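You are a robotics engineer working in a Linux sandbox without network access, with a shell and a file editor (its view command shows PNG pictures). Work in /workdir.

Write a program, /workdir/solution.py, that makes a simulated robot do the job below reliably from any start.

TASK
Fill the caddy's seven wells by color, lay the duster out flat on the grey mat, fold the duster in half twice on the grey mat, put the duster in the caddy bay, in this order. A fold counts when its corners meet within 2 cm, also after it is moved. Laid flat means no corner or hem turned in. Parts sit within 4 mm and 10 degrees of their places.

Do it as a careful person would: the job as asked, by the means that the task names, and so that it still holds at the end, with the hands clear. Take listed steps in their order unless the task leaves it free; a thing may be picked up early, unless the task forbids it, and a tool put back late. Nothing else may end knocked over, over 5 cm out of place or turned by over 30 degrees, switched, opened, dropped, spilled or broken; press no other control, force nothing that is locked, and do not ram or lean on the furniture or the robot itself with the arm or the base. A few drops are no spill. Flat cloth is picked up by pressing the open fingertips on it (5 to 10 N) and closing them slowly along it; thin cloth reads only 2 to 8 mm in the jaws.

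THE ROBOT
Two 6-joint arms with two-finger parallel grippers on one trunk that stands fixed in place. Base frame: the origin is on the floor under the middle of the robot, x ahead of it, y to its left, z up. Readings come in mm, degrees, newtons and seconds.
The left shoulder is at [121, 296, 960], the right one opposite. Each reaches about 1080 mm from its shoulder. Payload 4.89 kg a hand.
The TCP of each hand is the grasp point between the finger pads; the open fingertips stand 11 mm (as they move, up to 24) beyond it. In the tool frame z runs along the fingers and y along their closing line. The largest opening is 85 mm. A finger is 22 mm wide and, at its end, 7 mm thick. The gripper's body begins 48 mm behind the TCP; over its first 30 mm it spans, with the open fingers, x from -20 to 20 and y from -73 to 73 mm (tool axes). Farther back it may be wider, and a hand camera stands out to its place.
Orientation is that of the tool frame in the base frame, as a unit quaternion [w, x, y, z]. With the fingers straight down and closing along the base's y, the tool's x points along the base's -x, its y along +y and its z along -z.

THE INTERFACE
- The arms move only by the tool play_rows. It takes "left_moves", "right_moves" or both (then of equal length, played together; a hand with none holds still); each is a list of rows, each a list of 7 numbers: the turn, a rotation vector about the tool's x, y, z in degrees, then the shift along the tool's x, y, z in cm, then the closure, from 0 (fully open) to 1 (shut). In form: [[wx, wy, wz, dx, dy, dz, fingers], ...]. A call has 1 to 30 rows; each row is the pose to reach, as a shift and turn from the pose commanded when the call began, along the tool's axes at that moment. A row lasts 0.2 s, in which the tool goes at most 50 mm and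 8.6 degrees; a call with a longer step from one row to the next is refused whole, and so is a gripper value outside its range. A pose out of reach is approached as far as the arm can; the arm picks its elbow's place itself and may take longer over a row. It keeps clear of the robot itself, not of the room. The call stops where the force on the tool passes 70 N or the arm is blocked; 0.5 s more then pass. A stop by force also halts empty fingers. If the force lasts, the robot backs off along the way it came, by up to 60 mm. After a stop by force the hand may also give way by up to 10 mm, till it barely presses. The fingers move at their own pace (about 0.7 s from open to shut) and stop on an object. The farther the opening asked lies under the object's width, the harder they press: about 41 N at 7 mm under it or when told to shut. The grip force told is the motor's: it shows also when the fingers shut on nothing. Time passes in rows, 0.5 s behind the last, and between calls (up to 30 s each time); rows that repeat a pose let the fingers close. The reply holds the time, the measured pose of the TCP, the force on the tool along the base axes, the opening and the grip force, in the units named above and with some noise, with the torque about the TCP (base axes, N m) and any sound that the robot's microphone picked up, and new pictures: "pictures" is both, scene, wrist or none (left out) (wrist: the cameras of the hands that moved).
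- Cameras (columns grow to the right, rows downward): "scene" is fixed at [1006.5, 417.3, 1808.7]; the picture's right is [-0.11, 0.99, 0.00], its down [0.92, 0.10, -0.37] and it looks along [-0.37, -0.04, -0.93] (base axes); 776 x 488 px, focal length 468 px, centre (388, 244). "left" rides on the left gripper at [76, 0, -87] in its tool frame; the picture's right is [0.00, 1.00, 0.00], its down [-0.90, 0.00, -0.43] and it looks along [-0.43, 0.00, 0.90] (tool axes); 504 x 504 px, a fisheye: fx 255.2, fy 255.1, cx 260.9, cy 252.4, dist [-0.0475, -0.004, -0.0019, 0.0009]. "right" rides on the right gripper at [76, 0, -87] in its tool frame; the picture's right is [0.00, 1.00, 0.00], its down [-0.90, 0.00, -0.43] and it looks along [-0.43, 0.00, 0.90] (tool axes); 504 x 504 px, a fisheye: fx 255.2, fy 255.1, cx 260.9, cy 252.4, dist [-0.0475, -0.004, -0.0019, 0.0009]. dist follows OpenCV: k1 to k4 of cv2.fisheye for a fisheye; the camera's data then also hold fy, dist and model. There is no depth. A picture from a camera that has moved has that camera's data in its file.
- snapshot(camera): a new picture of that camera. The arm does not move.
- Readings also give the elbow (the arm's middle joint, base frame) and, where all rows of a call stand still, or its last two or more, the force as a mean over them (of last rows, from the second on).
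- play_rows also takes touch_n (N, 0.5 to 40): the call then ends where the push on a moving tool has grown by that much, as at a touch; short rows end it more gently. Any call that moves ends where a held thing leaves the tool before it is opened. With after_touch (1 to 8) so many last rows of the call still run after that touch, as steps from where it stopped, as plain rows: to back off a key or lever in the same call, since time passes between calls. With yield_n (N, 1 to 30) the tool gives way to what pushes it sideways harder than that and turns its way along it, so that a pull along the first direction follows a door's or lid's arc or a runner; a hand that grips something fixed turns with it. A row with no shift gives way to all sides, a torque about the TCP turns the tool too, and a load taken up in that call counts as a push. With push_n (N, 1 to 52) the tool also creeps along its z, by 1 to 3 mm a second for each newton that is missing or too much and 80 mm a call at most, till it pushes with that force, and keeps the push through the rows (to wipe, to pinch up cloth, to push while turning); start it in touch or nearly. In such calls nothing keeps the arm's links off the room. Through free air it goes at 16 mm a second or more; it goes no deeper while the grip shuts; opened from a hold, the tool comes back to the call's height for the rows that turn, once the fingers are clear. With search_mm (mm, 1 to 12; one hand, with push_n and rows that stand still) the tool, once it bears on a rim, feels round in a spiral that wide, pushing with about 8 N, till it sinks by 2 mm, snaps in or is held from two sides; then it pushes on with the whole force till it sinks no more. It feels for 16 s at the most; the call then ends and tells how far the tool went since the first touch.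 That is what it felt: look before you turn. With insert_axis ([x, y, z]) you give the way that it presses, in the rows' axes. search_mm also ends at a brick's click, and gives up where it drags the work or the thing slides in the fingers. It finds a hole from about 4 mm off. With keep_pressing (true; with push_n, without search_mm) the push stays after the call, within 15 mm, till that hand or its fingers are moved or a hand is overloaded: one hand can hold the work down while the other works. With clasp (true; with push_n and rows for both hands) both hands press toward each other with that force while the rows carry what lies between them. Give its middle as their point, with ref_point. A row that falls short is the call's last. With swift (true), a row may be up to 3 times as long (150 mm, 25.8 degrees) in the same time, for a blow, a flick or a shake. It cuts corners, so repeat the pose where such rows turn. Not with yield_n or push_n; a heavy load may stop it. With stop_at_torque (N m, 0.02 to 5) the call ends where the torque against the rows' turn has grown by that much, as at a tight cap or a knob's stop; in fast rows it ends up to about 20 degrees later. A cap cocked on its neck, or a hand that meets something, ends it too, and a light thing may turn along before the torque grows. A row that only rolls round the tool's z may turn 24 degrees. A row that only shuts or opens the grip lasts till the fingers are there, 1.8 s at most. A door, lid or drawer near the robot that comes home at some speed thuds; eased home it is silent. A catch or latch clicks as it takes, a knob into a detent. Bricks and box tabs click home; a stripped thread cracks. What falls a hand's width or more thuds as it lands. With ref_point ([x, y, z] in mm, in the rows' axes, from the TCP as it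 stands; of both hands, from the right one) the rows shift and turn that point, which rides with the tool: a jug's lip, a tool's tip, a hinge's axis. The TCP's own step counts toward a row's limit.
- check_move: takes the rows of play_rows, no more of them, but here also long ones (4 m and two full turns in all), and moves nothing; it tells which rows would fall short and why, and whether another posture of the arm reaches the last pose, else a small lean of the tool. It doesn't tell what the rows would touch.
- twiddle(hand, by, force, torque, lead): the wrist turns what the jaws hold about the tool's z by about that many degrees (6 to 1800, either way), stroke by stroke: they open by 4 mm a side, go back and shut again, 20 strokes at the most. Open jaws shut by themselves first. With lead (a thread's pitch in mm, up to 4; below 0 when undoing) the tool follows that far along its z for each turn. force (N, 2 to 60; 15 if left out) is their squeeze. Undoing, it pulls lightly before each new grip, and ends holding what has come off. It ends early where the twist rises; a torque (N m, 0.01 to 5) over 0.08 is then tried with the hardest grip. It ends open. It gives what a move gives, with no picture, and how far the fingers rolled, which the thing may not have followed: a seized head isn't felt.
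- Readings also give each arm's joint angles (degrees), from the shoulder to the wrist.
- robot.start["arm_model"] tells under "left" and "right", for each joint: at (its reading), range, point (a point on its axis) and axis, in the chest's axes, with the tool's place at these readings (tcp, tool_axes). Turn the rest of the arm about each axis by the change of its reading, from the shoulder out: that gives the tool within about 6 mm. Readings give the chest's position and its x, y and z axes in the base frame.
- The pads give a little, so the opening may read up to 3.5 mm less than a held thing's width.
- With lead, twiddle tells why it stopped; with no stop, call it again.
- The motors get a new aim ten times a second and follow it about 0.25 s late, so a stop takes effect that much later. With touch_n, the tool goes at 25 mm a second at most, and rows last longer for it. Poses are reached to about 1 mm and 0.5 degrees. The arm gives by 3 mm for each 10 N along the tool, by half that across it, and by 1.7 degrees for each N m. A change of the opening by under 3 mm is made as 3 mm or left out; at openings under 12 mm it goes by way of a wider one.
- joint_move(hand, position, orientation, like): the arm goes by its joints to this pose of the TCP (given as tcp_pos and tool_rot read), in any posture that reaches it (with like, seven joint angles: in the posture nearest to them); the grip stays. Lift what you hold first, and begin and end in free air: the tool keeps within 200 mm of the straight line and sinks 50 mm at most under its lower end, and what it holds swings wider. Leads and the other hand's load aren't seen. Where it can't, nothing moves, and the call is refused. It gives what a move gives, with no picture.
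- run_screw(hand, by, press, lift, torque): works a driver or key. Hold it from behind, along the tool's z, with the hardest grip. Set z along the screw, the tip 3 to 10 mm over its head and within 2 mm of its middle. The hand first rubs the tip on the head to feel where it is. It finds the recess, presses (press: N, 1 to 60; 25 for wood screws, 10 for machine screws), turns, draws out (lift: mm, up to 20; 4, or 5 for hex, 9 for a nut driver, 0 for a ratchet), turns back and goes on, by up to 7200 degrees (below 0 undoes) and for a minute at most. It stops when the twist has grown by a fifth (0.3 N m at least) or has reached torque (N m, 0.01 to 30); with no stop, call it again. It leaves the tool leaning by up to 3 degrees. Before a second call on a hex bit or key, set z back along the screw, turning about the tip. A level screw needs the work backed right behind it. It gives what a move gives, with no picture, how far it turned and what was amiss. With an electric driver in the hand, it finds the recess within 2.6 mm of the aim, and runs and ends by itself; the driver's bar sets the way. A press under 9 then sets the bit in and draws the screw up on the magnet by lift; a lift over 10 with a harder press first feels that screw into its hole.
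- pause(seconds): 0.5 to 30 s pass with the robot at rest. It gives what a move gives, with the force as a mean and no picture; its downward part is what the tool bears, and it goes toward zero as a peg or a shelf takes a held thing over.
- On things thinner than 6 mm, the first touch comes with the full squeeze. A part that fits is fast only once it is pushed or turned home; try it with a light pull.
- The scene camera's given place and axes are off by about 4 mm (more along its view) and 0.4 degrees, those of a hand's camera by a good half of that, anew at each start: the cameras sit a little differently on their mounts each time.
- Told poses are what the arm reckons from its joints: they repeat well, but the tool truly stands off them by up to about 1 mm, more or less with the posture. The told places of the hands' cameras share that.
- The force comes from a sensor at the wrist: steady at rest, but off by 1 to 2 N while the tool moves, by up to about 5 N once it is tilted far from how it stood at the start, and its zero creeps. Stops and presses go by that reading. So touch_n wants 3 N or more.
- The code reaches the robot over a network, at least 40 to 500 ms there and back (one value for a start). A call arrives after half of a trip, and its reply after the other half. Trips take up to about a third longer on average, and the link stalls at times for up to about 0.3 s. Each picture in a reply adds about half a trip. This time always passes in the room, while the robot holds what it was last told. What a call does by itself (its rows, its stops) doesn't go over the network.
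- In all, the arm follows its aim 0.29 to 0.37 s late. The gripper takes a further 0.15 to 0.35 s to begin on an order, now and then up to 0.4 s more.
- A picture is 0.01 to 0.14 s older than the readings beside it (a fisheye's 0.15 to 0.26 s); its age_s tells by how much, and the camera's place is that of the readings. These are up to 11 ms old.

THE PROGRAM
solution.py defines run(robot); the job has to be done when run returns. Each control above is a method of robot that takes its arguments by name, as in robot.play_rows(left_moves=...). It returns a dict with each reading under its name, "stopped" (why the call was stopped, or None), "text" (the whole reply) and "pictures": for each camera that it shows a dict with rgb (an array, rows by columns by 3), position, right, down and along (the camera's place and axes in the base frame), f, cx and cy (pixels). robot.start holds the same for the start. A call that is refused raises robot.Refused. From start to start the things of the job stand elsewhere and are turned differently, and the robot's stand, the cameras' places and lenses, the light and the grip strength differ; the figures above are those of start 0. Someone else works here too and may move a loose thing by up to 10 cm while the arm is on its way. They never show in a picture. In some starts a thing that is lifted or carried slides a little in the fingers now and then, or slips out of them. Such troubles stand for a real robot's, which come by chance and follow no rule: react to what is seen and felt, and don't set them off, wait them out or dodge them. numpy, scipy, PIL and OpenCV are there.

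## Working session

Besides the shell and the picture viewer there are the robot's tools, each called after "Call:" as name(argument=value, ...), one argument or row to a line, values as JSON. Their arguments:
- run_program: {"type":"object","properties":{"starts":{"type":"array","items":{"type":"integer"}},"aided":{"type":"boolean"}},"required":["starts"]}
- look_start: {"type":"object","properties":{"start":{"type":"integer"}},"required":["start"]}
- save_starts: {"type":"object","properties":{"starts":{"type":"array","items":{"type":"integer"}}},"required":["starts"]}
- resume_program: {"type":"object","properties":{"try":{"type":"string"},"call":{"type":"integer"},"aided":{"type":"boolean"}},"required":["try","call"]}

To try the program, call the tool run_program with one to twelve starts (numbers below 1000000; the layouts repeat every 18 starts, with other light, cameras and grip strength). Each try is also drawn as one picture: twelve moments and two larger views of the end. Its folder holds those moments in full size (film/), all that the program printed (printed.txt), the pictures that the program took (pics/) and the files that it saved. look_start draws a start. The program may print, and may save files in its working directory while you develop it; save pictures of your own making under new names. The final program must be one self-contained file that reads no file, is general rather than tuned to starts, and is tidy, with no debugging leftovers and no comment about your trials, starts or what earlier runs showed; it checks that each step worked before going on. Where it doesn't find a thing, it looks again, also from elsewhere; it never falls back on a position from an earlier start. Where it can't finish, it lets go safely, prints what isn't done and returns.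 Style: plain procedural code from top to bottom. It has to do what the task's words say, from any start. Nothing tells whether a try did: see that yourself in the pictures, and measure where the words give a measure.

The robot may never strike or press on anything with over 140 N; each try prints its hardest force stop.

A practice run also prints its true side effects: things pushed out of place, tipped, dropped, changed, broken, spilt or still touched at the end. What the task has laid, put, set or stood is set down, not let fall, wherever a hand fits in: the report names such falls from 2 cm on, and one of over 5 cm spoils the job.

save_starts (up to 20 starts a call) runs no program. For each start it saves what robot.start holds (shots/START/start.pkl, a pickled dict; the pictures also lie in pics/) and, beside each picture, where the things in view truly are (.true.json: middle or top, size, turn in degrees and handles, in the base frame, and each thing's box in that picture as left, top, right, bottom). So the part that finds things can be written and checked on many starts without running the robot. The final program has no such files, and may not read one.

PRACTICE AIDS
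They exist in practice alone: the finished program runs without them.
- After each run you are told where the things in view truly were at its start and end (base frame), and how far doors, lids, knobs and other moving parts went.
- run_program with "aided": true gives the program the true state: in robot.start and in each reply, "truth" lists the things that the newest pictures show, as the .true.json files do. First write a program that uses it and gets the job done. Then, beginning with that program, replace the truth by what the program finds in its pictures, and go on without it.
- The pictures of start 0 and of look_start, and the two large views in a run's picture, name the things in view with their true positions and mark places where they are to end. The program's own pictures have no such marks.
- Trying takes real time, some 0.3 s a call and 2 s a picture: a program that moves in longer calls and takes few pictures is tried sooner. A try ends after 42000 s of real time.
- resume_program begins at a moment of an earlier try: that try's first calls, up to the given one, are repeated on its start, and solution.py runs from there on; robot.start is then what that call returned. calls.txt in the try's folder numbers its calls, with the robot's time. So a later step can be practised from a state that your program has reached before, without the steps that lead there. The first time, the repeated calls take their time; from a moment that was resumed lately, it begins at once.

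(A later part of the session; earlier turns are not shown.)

```bash
cd /workdir/dev; wc -l core.py kin.py see.py parts.py cloth.py bench.py job.py dbg.py states.py; cat parts.py
```

```text
  156 core.py
   95 kin.py
  131 see.py
  425 parts.py
  857 cloth.py
   48 bench.py
   70 job.py
   55 dbg.py
    1 states.py
 1838 total


# ---------------------------------------------------------------- the caddy

POT, STICK = 19.5, 9.5                     # radii
PART_HEIGHT = {POT: 52.0, STICK: 50.0}
DECK, RIM, WELL_FLOOR = 740.0, 745.0, 726.0
WELLS = [(POT, np.array([x, 41.0])) for x in (-68.0, 0.0, 68.0)] + [(STICK, np.array([x, -23.0])) for x in (-75.0, -25.0, 25.0, 75.0)]
LABEL_GAP = {POT: 32.3, STICK: 23.0}       # from a well toward the bay
DECK_HALF = np.array([99.0, 68.0])
BAY_HALF = 93.0
BAY = np.array([0.0, -154.0])              # places on the caddy are told from the middle of its deck
LIFT = 64.0                                # carries a part over the others


def on_caddy(spot):
    centre, yaw = S['caddy']
    return centre + spot @ axes(yaw)


def over_caddy(places, spare=0.0):
    centre, yaw = S['caddy']
    local = (places - centre) @ axes(yaw).T
    return (abs(local[..., 0]) < DECK_HALF[0] + spare) & (local[..., 1] < DECK_HALF[1] + spare) & (local[..., 1] > BAY[1] - DECK_HALF[0] - spare)


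def near_wells(spare):
    grid = plan_grid((0, 0), DECK_HALF, 2.5)
    return np.any([dist(grid, spot) < radius + spare for radius, spot in WELLS], axis=0)


def find_caddy(pic, centre, half):
    """Score, middle and turn of the deck: by its empty wells at first, later by its labels and grain."""
    grid = plan_grid(centre, half, 2.5)
    pattern = S.get('deck', contrast(np.where(near_wells(0.5), 25.0, 120.0)[..., None], 5.0))
    field = contrast(colours(pic, grid, DECK), 5.0)
    yaw = best_match(field, grid, pattern, np.arange(0, 360, 5))[2]
    return best_match(field, grid, pattern, yaw + np.arange(-4, 5))


def sight_caddy(hand):
    """Finds the caddy with the hand's camera, looking round its last known place."""
    for shift in [(0.0, 0.0), (-60.0, 0.0), (0.0, 80.0), (0.0, -80.0), (-160.0, 0.0)]:
        spot = S['caddy'][0] + shift
        pic = look_from(hand, spot, 1000.0)
        score, centre, yaw = find_caddy(without_hand(pic), spot, (240.0, 240.0))
        log('sight_caddy', round(score, 2), centre, yaw) #DBG
        if score > 0.4:
            S['caddy'] = centre, yaw
            if dist(centre, spot) < 75.0:
                return pic
    raise Trouble('the caddy is not to be seen')


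def read_caddy(hand):
    """Measures the empty deck, corrects the camera's place along its view by the deck's size, and reads the labels' colours."""
    for attempt in range(6):
        pic = sight_caddy(hand)
        rings = [fit_ring(pic, on_caddy(spot), DECK, radius + 0.5, 5.0) for radius, spot in WELLS]
        good = [(ring[0], spot) for ring, (_, spot) in zip(rings, WELLS) if ring[2] > 0.65]
        if len(good) < 4:
            S['caddy'] = S['caddy'][0] + 30.0 * heading(120.0 * attempt), S['caddy'][1]
            continue
        seen, drawn = (np.array([complex(*g[k]) for g in good]) for k in (0, 1))
        scale, shift = np.polyfit(drawn, seen, 1)
        S['caddy'] = centre, yaw = np.array([shift.real, shift.imag]), np.degrees(np.angle(scale))
        too_high = (pic['position'][2] - DECK) * (1.0 - 1.0 / abs(scale))
        S['lens_shift'][hand][2] -= too_high / pic['along'][2]
        log('read_caddy', len(good), centre, round(yaw, 2), round(too_high, 1)) #DBG
        if abs(too_high) < 1.0:
            break
    else:
        raise Trouble('the wells are not to be made out')
    S['deck'] = contrast(colours(pic, plan_grid(centre, DECK_HALF, 2.5, yaw), DECK), 5.0) * ~near_wells(7.0)
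    borders = plan_grid((0, 0), (18.0, 6.5), 0.5)[[0, 1, -2, -1]]
    S['labels'] = [tone(np.nanmedian(colours(pic, on_caddy(spot - [0.0, LABEL_GAP[radius]] + borders), DECK), axis=(0, 1))) for radius, spot in WELLS]
    log('labels', (np.exp(S['labels']) - 25).round().astype(int).tolist()) #DBG


def label_gap(tones, k):
    return 1.5 * np.percentile(colour_gap(tones, S['labels'][k], 0.17), 35)


def matches(tones, k, allowance):
    """Whether some tones are those of well k's label rather than of another well of its size."""
    gaps = [label_gap(tones, j) if well[0] == WELLS[k][0] else np.inf for j, well in enumerate(WELLS)]
    log('  colour', k, np.round(gaps, 2)) #DBG
    return gaps[k] <= min(gaps) + allowance and gaps[k] < 0.6


def top_tones(pic, xy, z, radius):
    return np.nan_to_num(tone(colours(pic, plan_grid(xy, (radius / 2, radius / 2), 1.0), z)))


def unfilled_wells(hand):
    pic = sight_caddy(hand)
    return {k for k, (radius, spot) in enumerate(WELLS)
            if not matches(top_tones(pic, on_caddy(spot), WELL_FLOOR + PART_HEIGHT[radius], radius), k, 0.15)}


# ---------------------------------------------------------------- finding the parts

def outline(pic, centre, axis, radius):
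    """Points just inside and just outside a part's outline, as the camera casts it on the level of its middle."""
    side = unit(np.cross(axis, [0.3, 0.5, 0.8]))
    ring = radius * heading(np.arange(0.0, 360.0, 15.0)).T @ [side, np.cross(axis, side)]
    rays = centre - pic['position'] + np.concatenate([ring + axis * PART_HEIGHT[radius] / 2, ring - axis * PART_HEIGHT[radius] / 2])
    cast = rays[:, :2] / rays[:, 2:] * (centre - pic['position'])[2] + (pic['position'] - centre)[:2]
    hull = cv2.convexHull(np.float32(cast))[:, 0]
    hull = np.vstack([hull, hull[:1]])
    run = np.r_[0.0, np.cumsum(dist(hull[1:], hull[:-1]))]
    points = np.column_stack([np.interp(np.arange(32) / 32 * run[-1], run, c) for c in hull.T])
    outward = (np.roll(points, -1, 0) - np.roll(points, 1, 0))[:, ::-1] * [1.0, -1.0]
    outward /= np.linalg.norm(outward, axis=1, keepdims=True)
    return np.concatenate([points - 3.0 * outward, points + 2.2 * outward, 0.4 * points[::2]])


def outline_fit(pic, spots, z, axis, radius):
    """How well a part's outline follows edges of the picture at each of some close places, and the tones inside it."""
    seen = tone(colours(pic, spots[:, None] + outline(pic, at(spots.mean(0), z), axis, radius), z))
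    inner, outer = seen[:, :32], seen[:, 32:64]
    along = sum(np.minimum(colour_gap(side, np.roll(side, 1, 1)), colour_gap(side, np.roll(side, -1, 1))) for side in (inner, outer))
    edges = np.nan_to_num(np.maximum(colour_gap(inner, outer) - along, 0.0))
    return np.tanh(edges / 0.12).mean(1), np.nan_to_num(np.concatenate([inner, seen[:, 64:]], 1))


def find_parts(pic, centre, half, radius, lying, before=None):
    """Likely parts of one size in a stretch of the bench: fit, place, tones and the bearing of a lying one.
    What looks the same in an earlier picture counts for less."""
    z = TABLE + (radius if lying else PART_HEIGHT[radius] / 2)
    axis = lambda yaw: at(heading(yaw), 0.0) if lying else UP
    found = []
    for tile in plan_grid(centre, half, 39.0).reshape(-1, 2):
        spots = plan_grid(tile, (18.0, 18.0), 3.0).reshape(-1, 2)
        for yaw in range(0, 180, 15) if lying else [0]:
            fit = outline_fit(pic, spots, z, axis(yaw), radius)[0]
            found.append((fit.max(), spots[fit.argmax()], yaw))
    parts = []
    for rough, spot, yaw in sorted(found, key=lambda f: -f[0]):
        if rough > 0.4 and (spot < WALLS - radius + 8.0).all() and all(dist(spot, part[1]) > 1.5 * radius for part in parts):
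            spots = plan_grid(spot, (4.0, 4.0), 1.0).reshape(-1, 2)
            fits = [(*outline_fit(pic, spots, z, axis(a), radius), a) for a in (yaw + np.arange(-10, 11, 2.5) if lying else [0])]
            fit, own, yaw = max(fits, key=lambda f: f[0].max())
            best = fit.argmax()
            stale = before is not None and np.median(abs(outline_fit(before, spots, z, axis(yaw), radius)[1] - own)[best].max(1)) < 0.1
            parts.append((float(fit[best]) - 0.4 * stale, spots[best], own[best], yaw))
    return parts


def place_parts(pic, spot, wanted, before, duds):
    """The likeliest place of each wanted part in a picture of the bench, and whether it has fallen over."""
    taken = [on_caddy(well) for k, (_, well) in enumerate(WELLS) if k not in wanted]
    seen = []
    for radius in {WELLS[k][0] for k in wanted}:
        seen += [(radius, False, *part) for part in find_parts(pic, spot, (280.0, 240.0), radius, False) if not over_caddy(part[1])]
        if before:
            seen += [(radius, True, fit - 0.05 - 0.2 * over_caddy(xy), xy, own, yaw)
                     for fit, xy, own, yaw in find_parts(pic, spot, (240.0, 200.0), radius, True, before) if all(dist(xy, t) > 22.0 for t in taken)]
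    cost = np.array([[label_gap(own, k) - fit if radius == WELLS[k][0] and all(j != k or dist(xy, dud) > 20.0 for j, dud in duds) else 9.0
                      for radius, _, fit, xy, own, _ in seen] + [-0.25] * len(wanted) for k in wanted])
    log('survey', len(seen), [(wanted[i], '|_'[seen[j][1]], seen[j][3].round().astype(int).tolist(), round(cost[i, j], 2), round(min([c for c, s in zip(cost[i], seen) if dist(s[3], seen[j][3]) > 30] + [0]), 2)) for i, j in zip(*linear_sum_assignment(cost)) if j < len(seen)]) #DBG
    return {wanted[i]: (seen[j][3], seen[j][1]) for i, j in zip(*linear_sum_assignment(cost)) if j < len(seen)}


def see_part(pic, k, xy):
    """Part k from close above: its place and, if it lies on its side, its bearing. None if it isn't there."""
    radius = WELLS[k][0]
    top = TABLE + PART_HEIGHT[radius]
    spots = plan_grid(xy, (14.0, 14.0), 1.0).reshape(-1, 2)
    middle, size, clear = fit_ring(pic, spots[outline_fit(pic, spots, (TABLE + top) / 2, UP, radius)[0].argmax()], top, radius - 0.4, 2.5)
    log(' close', middle, round(size, 1), round(clear, 2)) #DBG
    stands = clear > 0.55 and abs(size - radius + 0.4) < 1.3 and matches(top_tones(pic, middle, top, radius), k, 0.05)
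    if not (stands and clear > 0.75):
        for fit, place, own, yaw in sorted(find_parts(pic, xy, (0.0, 0.0), radius, True), key=lambda part: -part[0]):
            log(' lying', round(fit, 2), place, yaw) #DBG
            if fit > 0.6 + 0.2 * over_caddy(place) and matches(own, k, 0.1):
                return place, yaw
    return (middle, None) if stands else None


# ---------------------------------------------------------------- handling the parts

def holding_pose(xy, top, R):
    """The TCP's place where the pads hold an upright part just under its top."""
    return at(xy, top - 8.0) - 10.0 * R[:, 2]


def finger_room(xy, yaw, half_width, others):
    """Least gap between the opened fingers at a part and its neighbours."""
    gap = 99.0
    for spot, size in others:
        along, across = axes(yaw) @ (spot - xy)
        gap = min(gap, np.hypot(along - np.clip(along, -24.0, 12.0), max(abs(abs(across) - half_width - 13.0) - 5.0, 0.0)) - size)
    return gap


def grip_cost(free, gap):
    return max(0.0, 20.0 - free) + 100 * (free < 0) + 3 * max(0.0, 8.0 - gap) + 50 * (gap < 1)


def plan_carry(hand, k, xy, others, tilts=(35.0, 27.0, 43.0), sides=(True, False)):
    """Headings of the tool at the part and at its well, and the tilt that it keeps between them."""
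    radius, well = WELLS[k][0], on_caddy(WELLS[k][1])
    plans = []
    for tilt in tilts:
        best = {}
        for at_well, spot in enumerate((xy, well)):
            for yaw in np.arange(0.0, 360.0, 6.0):
                R = reach_rot(yaw, tilt)
                p = holding_pose(spot, TABLE + PART_HEIGHT[radius], R)
                roll = posture(hand, p, R)[1]
                free = min(margin(hand, p + shift, R) for shift in (0.0 * UP, LIFT * UP - at_well * at(3 * radius * heading(yaw), 0.0)))
                cost = abs(abs(roll) - 140.0) / 10 + grip_cost(free, 99.0 if at_well else finger_room(xy, yaw, radius, others))
                best[at_well, roll > 0] = min(best.get((at_well, roll > 0), (np.inf, 0.0)), (cost, yaw))
        plans += [(best[0, side][0] + best[1, side][0] + abs(tilt - 35.0) / 2 + 6 * (not side), best[0, side][1], best[1, side][1], tilt) for side in sides]
    log(' plan', k, np.round(min(plans), 1)) #DBG
    return min(plans)[1:]


def holds(hand, size):
    return abs(width(hand) - size) < 5.0


def set_down(hand, p, R, opening):
    """Lowers what the hand holds till it bears, lets go and rises."""
    move(hand, (at(p, pose(hand)[0][2]), R), (p + 22.0 * UP, R), speed=120.0)
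    move(hand, (p - 6.0 * UP, R, None, 8), touch_n=4.0)
    move(hand, (None, None, opening, 4))
    move(hand, (p + LIFT * UP, R), speed=110.0)


def pick_part(hand, radius, xy, R):
    """Grips the standing part under the hand and lifts it over the others."""
    p = holding_pose(xy, TABLE + PART_HEIGHT[radius], R)
    move(hand, (p + 34.0 * UP, R, 2 * radius + 16.0))
    if move(hand, (p, R), touch_n=6.0):
        move(hand, (None, None, 0.0))
        if not holds(hand, 2 * radius):
            move(hand, (None, None, width(hand) + 12.0))
    move(hand, (p + LIFT * UP, R), speed=110.0)
    return S['opening'][hand] == 0.0 and holds(hand, 2 * radius)


def sight_well(hand, k, yaw, R):
    """Brings the held part up to well k and measures the well's middle; None if it isn't where it was."""
    radius, spot = WELLS[k]
    travel(hand, holding_pose(on_caddy(spot) - (10.0 + 2.6 * radius) * heading(yaw), TABLE + PART_HEIGHT[radius], R) + LIFT * UP, R, speed=160.0)
    if not holds(hand, 2 * radius):
        return None
    well, size, clear = fit_ring(look(hand), on_caddy(spot), DECK, radius + 0.4, 5.0)
    log(' well', well - on_caddy(spot), round(size, 2), round(clear, 2)) #DBG
    if clear < 0.65 or abs(size - radius - 0.3) > 1.0:
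        return None
    S['caddy'] = well - spot @ axes(S['caddy'][1]), S['caddy'][1]
    return well


def seat_part(hand, radius, well, yaw, R):
    """Lowers the held part into a well, trying round the aim where it meets the rim."""
    for shift in [(0.0, 0.0)] + [r * heading(yaw + a) for r in (1.2, 2.4) for a in (0, 180, 60, 240, 120, 300)]:
        p = holding_pose(well + shift, TABLE + PART_HEIGHT[radius], R)
        move(hand, (at(p, pose(hand)[0][2]), R), (at(p, min(pose(hand)[0][2], p[2] + RIM - TABLE + 12.0)), R), (None, None, None, 2), speed=120.0)
        if not holds(hand, 2 * radius):
            return False
        move(hand, (p + 2.0 * UP, R, None, 10), touch_n=4.0)
        foot = pose(hand)[0][2] - p[2] + TABLE
        log(' peck', np.round(shift, 1), round(foot, 1), width(hand)) #DBG
        if foot < RIM - 7.0 and holds(hand, 2 * radius):
            move(hand, (None, None, 2 * radius + 14.0, 3))
            move(hand, (p + LIFT * UP, R), speed=110.0)
            return True
        move(hand, (pose(hand)[0] + 6.0 * UP, R))
    move(hand, (p + LIFT * UP, R), speed=110.0)
    return False


def lying_pose(xy, level, R, opening):
    """The TCP's place with the lowest corner of the pads just above the bench under a lying part."""
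    corner = finger_length(opening) * R[:, 2] - 11.0 * np.clip(2.0 * R[2, 0], -1.0, 1.0) * R[:, 0]
    return at(xy - corner[:2], level + 1.5 - finger_length(opening) * R[2, 2] + 11.0 * abs(R[2, 0]))


def grip_lying(hand, xy, R, size, spare):
    """Feels down to whatever a lying part rests on, grips the part and lifts it."""
    p = lying_pose(xy, TABLE, R, size)
    travel(hand, p + 75.0 * UP, R, size + spare)
    move(hand, (p + 50.0 * UP, R))
    move(hand, (p - 8.0 * UP, R, None, 12), touch_n=4.0)
    move(hand, (pose(hand)[0] + 3.0 * UP, R))
    move(hand, (None, None, 0.0))
    move(hand, (pose(hand)[0] + 60.0 * UP, R), speed=100.0)
    return holds(hand, size)


def lid_end(pic, xy, yaw):
    """+1 if a lying pot's lid, which is wider than its body, points along `yaw`, else -1."""
    widths = []
    for end in (1.0, -1.0):
        grid = plan_grid(xy + 20.0 * end * heading(yaw), (2.5, POT + 5.0), 0.25, yaw)
        profile = np.nan_to_num(np.sqrt(colours(pic, grid, MAT_TOP + POT))).mean(1)
        edge = np.linalg.norm(profile[6:] - profile[:-6], axis=1)
        widths.append(len(edge) - 40 + edge[-40:].argmax() - edge[:40].argmax())
    log(' lid', np.array(widths) / 4) #DBG
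    return 1.0 if widths[0] >= widths[1] else -1.0


def plan_lying_grip(hand, radius, xy, yaw, others):
    """Turn from the part's bearing, tilt and width of a grip that fits beside the neighbours: across the part or by its ends."""
    if not over_caddy(xy):
        rim = plan_grid(on_caddy(BAY * 0.6), (100.0, 160.0), 10.0, S['caddy'][1])
        others = others + [(spot, 2.0) for spot in np.concatenate([rim[0], rim[-1], rim[:, 0], rim[:, -1]]) if dist(spot, xy) < 90.0]
    grips = []
    for square in (0.0, 90.0, 180.0, 270.0):
        size = PART_HEIGHT[radius] if square % 180 else 2 * radius
        for askew in (0.0, 12.0, -12.0, 22.0, -22.0):
            gap = finger_room(xy, yaw + square + askew, size / 2 + abs(askew) / 4, others)
            for tilt in np.arange(-24.0, 43.0, 6.0):
                R = reach_rot(yaw + square + askew, tilt)
                p = lying_pose(xy, TABLE, R, size)
                free = min(margin(hand, p, R), margin(hand, p + 75.0 * UP, R))
                grips.append((grip_cost(free, gap) + abs(tilt) / 4 + abs(askew) / 2 + size / 8, square, askew, tilt, size))
    log(' lying grip', np.round(min(grips), 1)) #DBG
    return min(grips)[1:]


def stand_up(hand, k, xy, yaw, top_end, others):
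    """Takes a fallen part to the mat and stands it up there; tells its place, or None if the fingers lost it."""
    radius = WELLS[k][0]
    square, askew, tilt, size = plan_lying_grip(hand, radius, xy, yaw, others)
    if not grip_lying(hand, xy, reach_rot(yaw + square + askew, tilt), size, 14.0 + abs(askew) / 2):
        return None
    spot = np.clip(shoulder(hand)[:2], -MAT_HALF + 130.0, MAT_HALF - 130.0)
    across = bearing(spot - shoulder(hand)[:2]) - 100.0
    roll = posture(hand, *pose(hand))[1]
    turns = [(a, reach_rot(a + square, tilt)) for a in (across, across + 180.0)]
    laid, R = min(turns, key=lambda t: abs(posture(hand, at(spot, 800.0), t[1])[1] - roll) + 999 * (margin(hand, at(spot, 800.0), t[1]) < 0))
    p = lying_pose(spot, MAT_TOP, R, size)
    travel(hand, at(p, max(pose(hand)[0][2], p[2] + 60.0)), R, speed=160.0)
    if not holds(hand, size):
        return None
    set_down(hand, p, R, size + 14.0)

    pic = look_from(hand, spot, 900.0, 85.0)
    seen = see_part(pic, k, spot)
    if seen is None or seen[1] is None:
        return None
    xy, yaw = seen
    top_end = lid_end(pic, xy, yaw) if radius == POT else top_end * np.sign(heading(yaw) @ heading(laid))
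    down = yaw + 90.0 + 90.0 * top_end
    R = reach_rot(down, 45.0)
    if not grip_lying(hand, xy - 4.0 * heading(down), R, 2 * radius, 14.0):
        return None
    middle = R.T @ (at(xy, MAT_TOP + radius + 60.0) - pose(hand)[0])
    R = reach_rot(down, -45.0)
    move(hand, (at(xy, MAT_TOP + PART_HEIGHT[radius] / 2 + 45.0) - R @ middle, R, None, 14))
    if not holds(hand, 2 * radius):
        return None
    set_down(hand, at(xy, MAT_TOP + PART_HEIGHT[radius] / 2) - R @ middle, R, 2 * radius + 20.0)
    return xy


def carry_to_well(hand, k, xy, R, well_yaw, tilt):
    """Takes a standing part to its well and seats it; where that fails, the hand ends empty."""
    radius = WELLS[k][0]
    if not pick_part(hand, radius, xy, R):
        return False
    if dbg_drop(hand, k): return False #DBG
    for _ in range(3):
        well = sight_well(hand, k, well_yaw, reach_rot(well_yaw, tilt))
        if well is not None or not holds(hand, 2 * radius):
            break
        sight_caddy(hand)
        well_yaw = plan_carry(hand, k, xy, [], [tilt], [posture(hand, *pose(hand))[1] > 0])[1]
    if well is not None and seat_part(hand, radius, well, well_yaw, reach_rot(well_yaw, tilt)):
        return True
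    if holds(hand, 2 * radius):
        travel(hand, holding_pose(xy, TABLE + PART_HEIGHT[radius], R) + LIFT * UP, R, speed=160.0)
        set_down(hand, holding_pose(xy, TABLE + PART_HEIGHT[radius], R), R, 2 * radius + 16.0)
    return False


def fill_wells(hand):
    read_caddy(hand)
    wanted, places, duds, fell_from, before = set(range(len(WELLS))), {}, [], {}, None
    between = (S['caddy'][0] + [MAT_HALF[0] - 60.0, MAT_HALF[1] + 60.0]) / 2
    views = [between + shift for shift in [(0, 0), (0, 0), (0, -200), (-220, -200), (120, 40), (-200, 0), (160, -220), (0, 60)] * 2]
    view = 0
    for _ in range(70):
        if not places:
            wanted = wanted or unfilled_wells(hand)
            if not wanted or view == len(views):
                break
            pic = without_hand(look_from(hand, views[view], 1090.0, 0.0))
            places = place_parts(pic, views[view], sorted(wanted), before, duds)
            before, view, duds = before or pic, view + 1, duds if places else []
            continue
        k = min(places, key=lambda j: dist(places[j][0], shoulder(hand)) + 999 * places[j][1] * (1 - 2 * over_caddy(places[j][0])))
        radius, xy = WELLS[k][0], places.pop(k)[0]
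        others = [(spot, 25.0 if fallen else WELLS[j][0]) for j, (spot, fallen) in places.items()]
        pick_yaw, well_yaw, tilt = plan_carry(hand, k, xy, others)
        R = reach_rot(pick_yaw, tilt)
        travel(hand, holding_pose(xy, TABLE + PART_HEIGHT[radius], R) + LIFT * UP, R, 2 * radius + 36.0)
        seen = see_part(look(hand), k, xy)
        if seen is None:
            duds.append((k, xy))
            continue
        xy, lying = seen
        if lying is None:
            dbg_part(xy, R) #DBG
            fell_from[k] = xy
            if carry_to_well(hand, k, xy, R, well_yaw, tilt):
                wanted.remove(k)
                view = 1
                continue
        else:
            stood = stand_up(hand, k, xy, lying, np.sign(heading(lying) @ (xy - fell_from.get(k, xy)) + 1e-6), others)
            if stood is not None:
                places[k] = stood, False
                dbg_parts() #DBG
                continue
        duds = [(k, xy)] if lying is not None else []
        places, view = {}, 1
        log('LOST', k, pose(hand)[0], width(hand)); dbg_parts() #DBG
    if wanted:
        raise Trouble('%d of the wells are not filled' % len(wanted))
```

View /workdir/runs/159_start233/film.png

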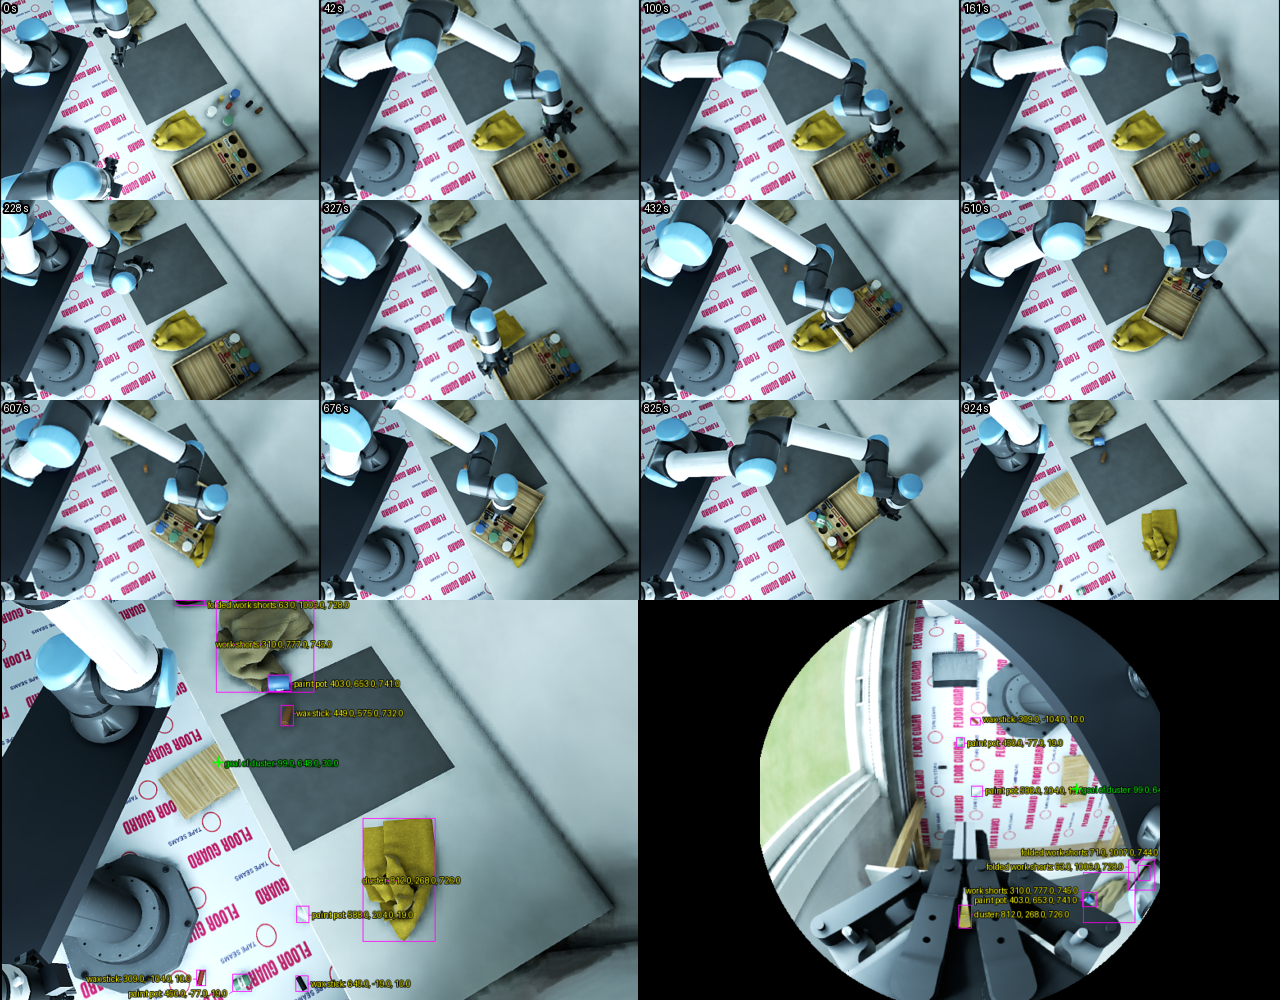

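```bash
cd /workdir/dev; cat core.py see.py bench.py job.py dbg.py
```

```text
import itertools

import cv2
import numpy as np
from scipy import ndimage
from scipy.optimize import least_squares, linear_sum_assignment
from scipy.spatial.transform import Rotation

HANDS = ('left', 'right')
UP = np.array([0.0, 0.0, 1.0])
LENS = np.array([76.0, 0.0, -87.0])        # hand camera, tool frame
TABLE, MAT_TOP = 720.0, 722.0
MAT_HALF = np.array([200.0, 220.0])
WALLS = np.array([715.0, 345.0])           # at the bench's end and behind it, from the mat's middle
ARM_RADIUS = 65.0
HAND_BULK = np.array([[85.0, 0.0, -92.0], [0.0, 62.0, -58.0], [0.0, -62.0, -58.0]])

S = {}                                     # robot, newest readings and what has been found


class Trouble(Exception):
    """A step that can't be finished."""


# ---------------------------------------------------------------- geometry

def unit(v):
    v = np.asarray(v, float)
    return v / (np.linalg.norm(v) + 1e-12)


def dist(a, b):
    return np.linalg.norm(np.asarray(a)[..., :2] - np.asarray(b)[..., :2], axis=-1)


def at(xy, z):
    return np.array([xy[0], xy[1], z], float)


def heading(deg):
    return np.array([np.cos(np.radians(deg)), np.sin(np.radians(deg))])


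def bearing(v):
    return float(np.degrees(np.arctan2(v[1], v[0])))


def wrap(deg):
    return (deg + 180.0) % 360.0 - 180.0


def axes(deg):
    """Rows: the x and y directions of a frame turned by `deg`."""
    return np.array([heading(deg), heading(deg + 90.0)])


def turn(axis, deg):
    x, y, z = unit(axis)
    K = np.array([[0.0, -z, y], [z, 0.0, -x], [-y, x, 0.0]])
    return np.eye(3) + np.sin(np.radians(deg)) * K + (1.0 - np.cos(np.radians(deg))) * K @ K


def tool_rot(yaw, tilt=0.0):
    """Fingers down, camera behind them as seen along `yaw`, fingertips swung forward by `tilt`."""
    return turn(UP, yaw) @ turn([0, 1, 0], 180.0 - tilt)


def reach_rot(yaw, tilt):
    """Fingertips swung toward `yaw` by `tilt`, with the camera above them."""
    return tool_rot(yaw + 180.0, -tilt)


# ---------------------------------------------------------------- readings and moves, in the bench's frame

def to_bench(p):
    return S['bench'] @ (np.asarray(p, float) - S['origin'])


def note(reply):
    S['now'].update({k: v for k, v in reply.items() if k != 'pictures'})
    return reply


def pose(hand):
    w, x, y, z = S['now'][hand + '_tool_rot']
    return to_bench(S['now'][hand + '_tcp_pos']), S['bench'] @ Rotation.from_quat([x, y, z, w]).as_matrix()


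def width(hand):
    return S['now'][hand + '_grip_width']


def force(hand):
    return S['bench'] @ S['now'][hand + '_force']


def closure(opening):
    return float(np.clip(1.0 - opening / 85.0, 0.0, 1.0))


def finger_length(opening):
    """How far the fingertips stand beyond the TCP."""
    return float(np.interp(opening, [0, 20, 42, 60, 85], [23.5, 23.3, 21.8, 18.5, 10.7]))


def sample(hand, stops, speed):
    """Poses and openings, one for each row, along straight legs through `stops` (place, rotation, opening, rows)."""
    p, R = pose(hand)
    w = S['opening'][hand]
    rows = []
    for stop in stops:
        q, Q, v, n = (old if new is None else new for old, new in zip((p, R, w, 1), (*stop, None, None, None)))
        spin = Rotation.from_matrix(R.T @ Q).as_rotvec()
        n = int(np.ceil(max(n, np.linalg.norm(q - p) / (0.2 * speed), np.degrees(np.linalg.norm(spin)) / 8.0)))
        rows += [(p + t * (q - p), R @ Rotation.from_rotvec(t * spin).as_matrix(), w + t * (v - w)) for t in np.arange(1, n + 1) / n]
        p, R, w = q, Q, v
    return rows


def play(tracks, **options):
    """Plays the rows of one or both hands; tells whether they all ran."""
    n = max(len(track) for track in tracks.values())
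    for first in range(0, n, 30):
        moves = {}
        for hand, track in tracks.items():
            p, R = pose(hand)
            rows = (track + [track[-1]] * n)[first:min(first + 30, n)]
            moves[hand + '_moves'] = [[*np.degrees(Rotation.from_matrix(R.T @ Q).as_rotvec()).tolist(), *(R.T @ (q - p) / 10).tolist(), closure(w)]
                                      for q, Q, w in rows]
            S['opening'][hand] = rows[-1][2]
        reply = note(S['robot'].play_rows(**moves, **options))
        if reply['stopped'] or 'short by' in reply['text']:
            if not options: log('SHORT', (reply['stopped'] or '')[:70], [l[-130:] for l in reply['text'].split('\n') if 'short by' in l]) #DBG
            return False
    return True


def move(hand, *stops, speed=220.0, **options):
    return play({hand: sample(hand, stops, speed)}, **options)


def placed(pic):
    """A picture with its camera's place and axes in the bench's frame."""
    return {**pic, 'position': to_bench(pic['position']), **{k: S['bench'] @ pic[k] for k in ('right', 'down', 'along')}}


def snap(camera):
    pic = placed(note(S['robot'].snapshot(camera=camera))['pictures'][camera])
    pic['position'] = pic['position'] + S['lens_shift'][camera] @ [pic['right'], pic['down'], pic['along']]
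    return pic


def begin(robot):
    S.update(robot=robot, now=dict(robot.start), origin=np.zeros(3), bench=np.eye(3), arms=read_arms(robot.start))
    S['opening'] = {hand: width(hand) for hand in HANDS}
    S['lens_shift'] = {camera: np.zeros(3) for camera in (*HANDS, 'scene')}


def project(pic, points):
    """Pixels of points given in the base frame."""
    d = np.asarray(points, float) - pic['position']
    x, y, z = d @ pic['right'], d @ pic['down'], d @ pic['along']
    if pic.get('model') == 'fisheye':
        r = np.hypot(x, y) + 1e-9
        t = np.arctan2(r, z)
        k = np.polyval([*pic['dist'][::-1], 1.0], t * t) * t / r
        k = np.where(t < 1.08, k, 1e3)
    else:
        k = 1.0 / np.maximum(z, 1e-3)
    return np.stack([pic['cx'] + pic['f'] * k * x, pic['cy'] + pic.get('fy', pic['f']) * k * y], -1)


def colours(pic, xy, z):
    """What the picture shows at a grid of places at height z; NaN out of view."""
    uv = project(pic, np.dstack([xy, np.broadcast_to(z, xy.shape[:2])])).astype(np.float32)
    return cv2.remap(pic['rgb'].astype(np.float32), uv[..., 0], uv[..., 1], cv2.INTER_LINEAR, borderValue=(np.nan,) * 3)


def tone(rgb):
    return np.log(rgb + 25.0)


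def fit_ring(pic, centre, z, radius, slack=3.0):
    """Centre, radius and edge share of the round edge nearest to a guess."""
    centre = np.array(centre[:2], float)
    rays = heading(np.arange(0, 360, 5.0)).T
    for reach in (slack, 1.5):
        radii = radius + np.arange(-reach - 0.5, reach + 0.6, 0.125)
        patch = np.nan_to_num(np.sqrt(colours(pic, centre + rays[:, None] * radii[None, :, None], z)))
        edge = np.linalg.norm(patch[:, 8:] - patch[:, :-8], axis=2)
        edge = cv2.GaussianBlur(edge, (7, 1), 1.5)
        found, strength = radii[4:-4][edge.argmax(1)], edge.max(1)
        A = np.column_stack([rays, np.ones(len(rays))])
        trust = np.minimum(strength / 1.0, 1.0)
        fit = np.array([0.0, 0.0, np.median(found)])
        for scale in (reach, 1.0, 0.5, 0.3, 0.3, 0.3):
            w = trust / (1 + ((A @ fit - found) / scale) ** 2) + 1e-6
            fit = np.linalg.lstsq(A * w[:, None], found * w, rcond=None)[0]
        centre, radius = centre + fit[:2], fit[2]
    return centre, radius, float(np.mean((abs(A @ fit - found) < 0.6) & (strength > 0.25)))


def plan_grid(centre, half, step, yaw=0.0):
    """Places of a top view's pixels: columns along the frame's x, rows along its y."""
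    xs, ys = (np.arange(-round(h / step), round(h / step) + 1) * step for h in half)
    return np.asarray(centre[:2], float) + np.dstack(np.meshgrid(xs, ys)) @ axes(yaw)


def contrast(image, blur):
    """Light and dark against the surroundings, from -1 to 1; 0 out of view."""
    grey = tone(image.mean(2))
    seen = np.isfinite(grey).astype(np.float32)
    grey = np.nan_to_num(grey)
    around = cv2.GaussianBlur(grey, (0, 0), blur) / (cv2.GaussianBlur(seen, (0, 0), blur) + 1e-6)
    return (np.tanh((grey - around) / 0.15) * seen).astype(np.float32)


def best_match(field, grid, pattern, yaws):
    """Score, place and turn at which a pattern fits a top view best."""
    side = int(np.hypot(*pattern.shape)) // 2
    middle = (np.array(pattern.shape[::-1]) - 1) / 2
    best = (-1.0, None, None)
    for yaw in yaws:
        A = axes(yaw).T
        turned = cv2.warpAffine(pattern, np.column_stack([A, side - A @ middle]), (2 * side + 1, 2 * side + 1))
        score = cv2.filter2D(field, -1, turned, borderType=cv2.BORDER_CONSTANT) / np.sum(pattern ** 2)
        spot = np.unravel_index(score.argmax(), score.shape)
        best = max(best, (float(score[spot]), grid[spot], float(yaw)), key=lambda b: b[0])
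    return best


def mat_edges(pic, centre, yaw, slack):
    """Points on the mat's outline near a guess of it, with the outward direction there."""
    along = np.linspace(-0.9, 0.9, 30)
    sides = np.array([[1.0, 0.0], [0.0, 1.0], [-1.0, 0.0], [0.0, -1.0]])
    spots = np.concatenate([(side + along[:, None] * side[::-1]) * MAT_HALF for side in sides]) @ axes(yaw) + centre
    outward = np.repeat(sides, len(along), axis=0)
    steps = np.arange(-slack - 3, slack + 3.1, 0.5)
    strip = colours(pic, spots[:, None] + (outward @ axes(yaw))[:, None] * steps[None, :, None], MAT_TOP).mean(2)
    rise = cv2.GaussianBlur(np.nan_to_num(strip[:, 12:] - strip[:, :-12]), (9, 1), 2.0)
    good = (rise.max(1) > 25) & np.isfinite(strip).all(1)
    return (spots + outward @ axes(yaw) * steps[6:-6][rise.argmax(1)][:, None])[good], outward[good]


def fit_mat(pic, centre, yaw):
    """The mat's middle, turn and apparent scale from its outline, and the share of the outline that fits."""
    for slack in (14.0, 6.0):
        points, outward = mat_edges(pic, centre, yaw, slack)
        if len(points) < 20:
            return centre, yaw, 1.0, 0.0
        miss = lambda v: np.sum((points - v[:2]) @ axes(v[2]).T * outward, 1) - abs(outward) @ MAT_HALF * v[3]
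        fit = least_squares(miss, [*centre, yaw, 1.0], loss='cauchy', f_scale=1.5).x
        centre, yaw = fit[:2], fit[2]
    return centre, yaw, fit[3], np.sum(abs(miss(fit)) < 2.5) / 120


def find_mat(pic):
    grid = plan_grid((750.0, 150.0), (600.0, 800.0), 6.0)
    drawn = np.where((abs(plan_grid((0, 0), MAT_HALF + 36, 6.0)) < MAT_HALF).all(2), 60.0, 160.0)
    _, centre, yaw = best_match(contrast(colours(pic, grid, MAT_TOP), 3.0), grid, contrast(drawn[..., None], 3.0), np.arange(0, 180, 3))
    return fit_mat(pic, centre, yaw if heading(yaw + 90.0) @ centre > 0 else yaw - 180.0)


def without_hand(pic):
    """A hand camera's picture with the rows that show the fingers blanked."""
    rgb = pic['rgb'].astype(np.float32)
    rgb[int(pic['cy']) + 14:] = np.nan
    return {**pic, 'rgb': rgb}


def true_up(hand, pic):
    """Corrects the hand camera's sideways place by the seam between the shut fingers: a dark line with like pads on both sides."""
    p, R = pose(hand)
    across, along = np.meshgrid(np.arange(-12.5, 12.5, 0.1), np.arange(-2.0, 16.0))
    points = p + np.dstack([np.full_like(across, 11.0), across, along]) @ R.T
    profile = ndimage.gaussian_filter1d(tone(colours(pic, points[..., :2], points[..., 2])).mean((0, 2)), 3.0)
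    around = np.lib.stride_tricks.sliding_window_view(profile, 141)
    dip = np.minimum(around[:, 45], around[:, 95]) - around[:, 70] - abs(around - around[:, ::-1]).mean(1)
    if dip.max() > 0.1:
        S['lens_shift'][hand][0] -= across[0, 70 + dip.argmax()]
    log('true_up', hand, dip.max().round(2), S['lens_shift'][hand][0].round(1)) #DBG


def colour_gap(a, b, shade=0.4):
    """Difference of two tones, in which light and shade count by this share only."""
    d = a - b
    return np.linalg.norm(d - (1.0 - shade) * d.mean(-1, keepdims=True), axis=-1)


# ---------------------------------------------------------------- the job

def shift_scene_camera(shift):
    scene = placed(S['robot'].start['pictures']['scene'])
    S['lens_shift']['scene'] += np.array([scene[k] for k in ('right', 'down', 'along')]) @ shift


def find_bench():
    """Sets the bench's frame on the mat, finds the caddy roughly and chooses the hand that leads."""
    for camera in ('scene', 'scene', *HANDS):
        pic = snap(camera)
        centre, yaw, scale, fitting = find_mat(pic)
        if fitting > 0.3:
            break
    else:
        raise Trouble('the mat is not to be seen')
    log('mat', fitting) #DBG
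    if camera == 'scene':
        shift_scene_camera((pic['position'] - at(centre, MAT_TOP)) * (1.0 / scale - 1.0))
    S.update(origin=at(centre, 0.0), bench=turn(UP, -yaw))
    S['caddy'] = find_caddy(placed(S['robot'].start['pictures']['scene']), (0.0, 50.0), (750.0, 330.0))[1:]
    S['oblique'] = dist(shoulder('right'), (0.0, 0.0)) > 1000.0
    S['lead'] = 'left' if S['oblique'] else 'right'


def feel_edge(hand, y):
    """Where a light touch finds the bench's edge, which is expected at `y`."""
    R, start = tool_rot(90.0), np.array([150.0, y - 22.0, TABLE - 9.0 + finger_length(0.0)])
    travel(hand, start + 110.0 * UP, R, 0.0)
    move(hand, (start + [0.0, -12.0, 15.0],), (start + [0.0, -12.0, 0.0],), (start, None, None, 2))
    touched = not move(hand, (start + [0.0, 24.0, 0.0], None, None, 22), touch_n=4.0)
    felt = fingertips(hand)[1] + 11.0
    log('felt', touched, round(felt - EDGE, 1), round(y - EDGE, 1), force(hand).round(1)) #DBG
    move(hand, (start, None, None, 2), (start + 150.0 * UP,))
    return felt if touched else y


def true_bench(hand):
    """Moves the bench's frame, and the scene camera's place with it, to where the hand sees the mat and feels the bench's edge."""
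    centre, _, _, fitting = fit_mat(without_hand(look_from(hand, np.array([0.0, -40.0]), 1100.0, 0.0)), np.zeros(2), 0.0)
    x, y = centre * (fitting > 0.35)
    shift = np.array([x, feel_edge(hand, EDGE + y) - EDGE, 0.0])
    shift_scene_camera(shift)
    S.update(origin=S['origin'] + shift @ S['bench'], caddy=(S['caddy'][0] - shift[:2], S['caddy'][1]))
    dbg_bench() #DBG



def fold_and_stow():
    """Takes the doubled duster on to the bay, step by step, as long as it lies well folded. Tells whether it is stowed."""
    S['flaps'] = [PIN]
    for _ in range(7):
        ring = survey()
        if share(ring) > 0.6 or ring[:, 0].mean() > MAT_HALF[0]:
            return False
        long_side, loose_corner, z = (SIDE, 135.0, MAT_TOP + 3.0) if share(ring) > 0.37 else (SIDE / 2, -135.0, MAT_TOP + 6.0)
        ring = measured(ring, z)
        if not well_folded(ring, long_side, loose_corner, z):
            return False
        if long_side == SIDE:
            if not fold_again(ring):
                return False
        elif stow(ring):
            return well_folded(in_bay(), SIDE / 2, 135.0, WELL_FLOOR + 5.0)
    return False


def put_duster_away():
    """Lays the duster flat, folds it twice and stows it; where a step doesn't come out right, begins again."""
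    for again in itertools.count():
        fold_once(lay_flat(again > 0))
        if fold_and_stow():
            log('#DONE') #DBG
            if V.get('forever'): continue #DBG
            break
    if late():
        print("Perhaps not done: the folded duster's corners may not meet")


def set_down_loads():
    """Puts whatever a hand still holds down on the mat."""
    for hand in HANDS:
        if S['opening'][hand] == 0.0 and width(hand) > 0.8:
            (p, R), spot = pose(hand), np.clip(shoulder(hand)[:2], -MAT_HALF + 70.0, MAT_HALF - 70.0)
            travel(hand, at(spot, p[2]), R, speed=160.0)
            set_down(hand, holding_pose(spot, MAT_TOP + PART_HEIGHT[STICK], R), R, width(hand) + 20.0)


def run(robot):
    begin(robot)
    V.update(@V@); globals().update(TOO_LATE=V.get('until', TOO_LATE)) #DBG
    if not V.get('wells', 1): globals().update(fill_wells=lambda h: 0, unfilled_wells=lambda h: 0) #DBG
    left_to_do = ["filling the caddy's wells", 'laying the duster flat, folding it twice and putting it in the bay']
    try:
        find_bench()
        other = HANDS[S['lead'] == 'left']
        park(other)
        move(other, (None, None, 0.0, 5))
        true_up(other, look(other))
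        true_up(S['lead'], look_from(S['lead'], S['caddy'][0], 1000.0, 0.0))
        fill_wells(S['lead'])
        del left_to_do[0]
        log('WELLS'); dbg_parts() #DBG
        true_bench(S['lead'])
        put_duster_away()
        left_to_do.clear()
        if unfilled_wells(S['lead']):
            print('Not done: a well is no longer filled')
    except (Trouble, robot.Refused) as trouble:
        print('Not done: %s (%s)' % ('; '.join(left_to_do) or 'the last look at the wells', trouble))
        log('TROUBLE', trouble) #DBG
        set_down_loads()
    if 'lead' in S:
        for hand in HANDS + HANDS:
            park(hand)
    log('END', time.time() - T0) #DBG


import time
T0=time.time()
def log(*a):
    with open('log.txt','a') as f: print('%4d'%S['now'].get('clock',0),*a,file=f)
def tr(name):
    return [x for x in S['now'].get('truth') or [] if x['name'] in name]
def dbg_part(xy,R):
    T=[to_bench(x['centre'])[:2] for x in tr(('paint pot','wax stick'))]
    if T:
        d=xy-min(T,key=lambda t:dist(t,xy)); log('  seen-true along,left',(axes(bearing(R[:,2]))@d).round(1))
def dbg_parts():
    if 'truth' not in S['now']: return
    S['now'].update(truth=S['robot'].snapshot(camera='scene').get('truth'))
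    log('  parts',[(int(x['size'][0]),to_bench(x['centre']).round().astype(int).tolist(),x['tilt']) for x in tr(('paint pot','wax stick'))])
DROP=set()
def dbg_drop(hand,k):
    if k not in DROP: return False
    DROP.discard(k); p,R=pose(hand)
    move(hand,(p,turn(at(heading(bearing(R[:,2])+30+S['now']['clock']*37%120),0),-34 if k<3 else -20)@R)); move(hand,(None,None,width(hand)+8,1),(None,None,None,4)); move(hand,(p,R,0.0)); return True
np.set_printoptions(precision=2,suppress=True,linewidth=170,legacy='1.25')
def dbg_cloth(tag,cam=None):
    if 'truth' not in S['now']: return
    if cam: note(S['robot'].snapshot(camera=cam))
    d=tr(('duster',))
    if not d: return log(tag,'unseen')
    d=d[0]; C=np.array([to_bench(c) for c in d['own_corners']]); C[:,2]-=722
    G=np.linalg.norm(C[:,None]-C,axis=2); pairs=min(max(G[0,1],G[2,3]),max(G[0,3],G[1,2]))
    log('TRUE',tag,' '.join('(%d,%d,%d)'%tuple(c.round()) for c in C),'top',d['top_z']-722,'open',d['lies_open'],'pairs %d all %d'%(pairs,G.max()),'w',width('left'),width('right'))
MATS=[{'top': [582.0, 547.0, 722.0], 'yaw': -45.0}, {'top': [798.0, 25.0, 722.0], 'yaw': -90.0}, {'top': [582.0, 547.0, 722.0], 'yaw': -45.0}, {'top': [798.0, 25.0, 722.0], 'yaw': -90.0}, {'top': [582.0, 547.0, 722.0], 'yaw': -45.0}, {'top': [582.0, 547.0, 722.0], 'yaw': -45.0}, {'top': [798.0, -25.0, 722.0], 'yaw': -90.0}, {'top': [798.0, -25.0, 722.0], 'yaw': -90.0}, {'top': [582.0, 547.0, 722.0], 'yaw': -45.0}, {'top': [798.0, -125.0, 722.0], 'yaw': -90.0}, {'top': [798.0, 25.0, 722.0], 'yaw': -90.0}, {'top': [582.0, 547.0, 722.0], 'yaw': -45.0}, {'top': [798.0, -25.0, 722.0], 'yaw': -90.0}, {'top': [582.0, 547.0, 722.0], 'yaw': -45.0}, {'top': [798.0, -25.0, 722.0], 'yaw': -90.0}, {'top': [798.0, -25.0, 722.0], 'yaw': -90.0}, {'top': [798.0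, 25.0, 722.0], 'yaw': -90.0}, {'top': [582.0, 547.0, 722.0], 'yaw': -45.0}]
def dbg_begin(robot,start=None):
    begin(robot)
    for h in HANDS: S['opening'][h]=width(h) if width(h)>8 else 0.0
    m=MATS[start%18] if start is not None else [x for x in note(robot.snapshot(camera='scene'))['truth'] if x['name']=='grey mat'][0]
    S['origin']=at(m['top'],0); S['bench']=turn(UP,-m['yaw'])
    S['oblique']=dist(shoulder('right'),(0,0))>1000.
    S['lead']='left' if S['oblique'] else 'right'
    S['caddy']=np.array([508.,42.]),0.
V={}
def dbg_diff(tag,cam):
    note(S['robot'].snapshot(camera=cam)); d=tr(('duster',))
    if not d: return log(tag,'unseen')
    C=np.array([to_bench(c) for c in d[0]['own_corners']])
    log(tag,'span01 %d span32 %d'%(dist(C[0],C[1]),dist(C[3],C[2])),(C[3]-C[0]).round(),(C[2]-C[1]).round(),'w',width('left'),width('right'))
def dbg_bench():
    if 'truth' not in S['now']: return
    m=[x for x in S['robot'].start['truth'] if x['name']=='grey mat'][0]
    log('# bench',to_bench(m['top'])[:2].round(1),round(wrap(m['yaw']+np.degrees(np.arctan2(S['bench'][1,0],S['bench'][0,0]))),2))
SAVED=[]
def dbg_save(tag,ring,pic=None):
    import pickle
    d=tr(('duster',))
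    SAVED.append((S['now']['clock'],tag,ring,np.array([to_bench(c) for c in d[0]['own_corners']]) if d else None,S['origin'],S['bench'],dict(S['lens_shift']),pic and {**pic,'rgb':np.nan_to_num(pic['rgb']).astype(np.uint8)}))
    pickle.dump(SAVED,open('rings.pkl','wb'))
```

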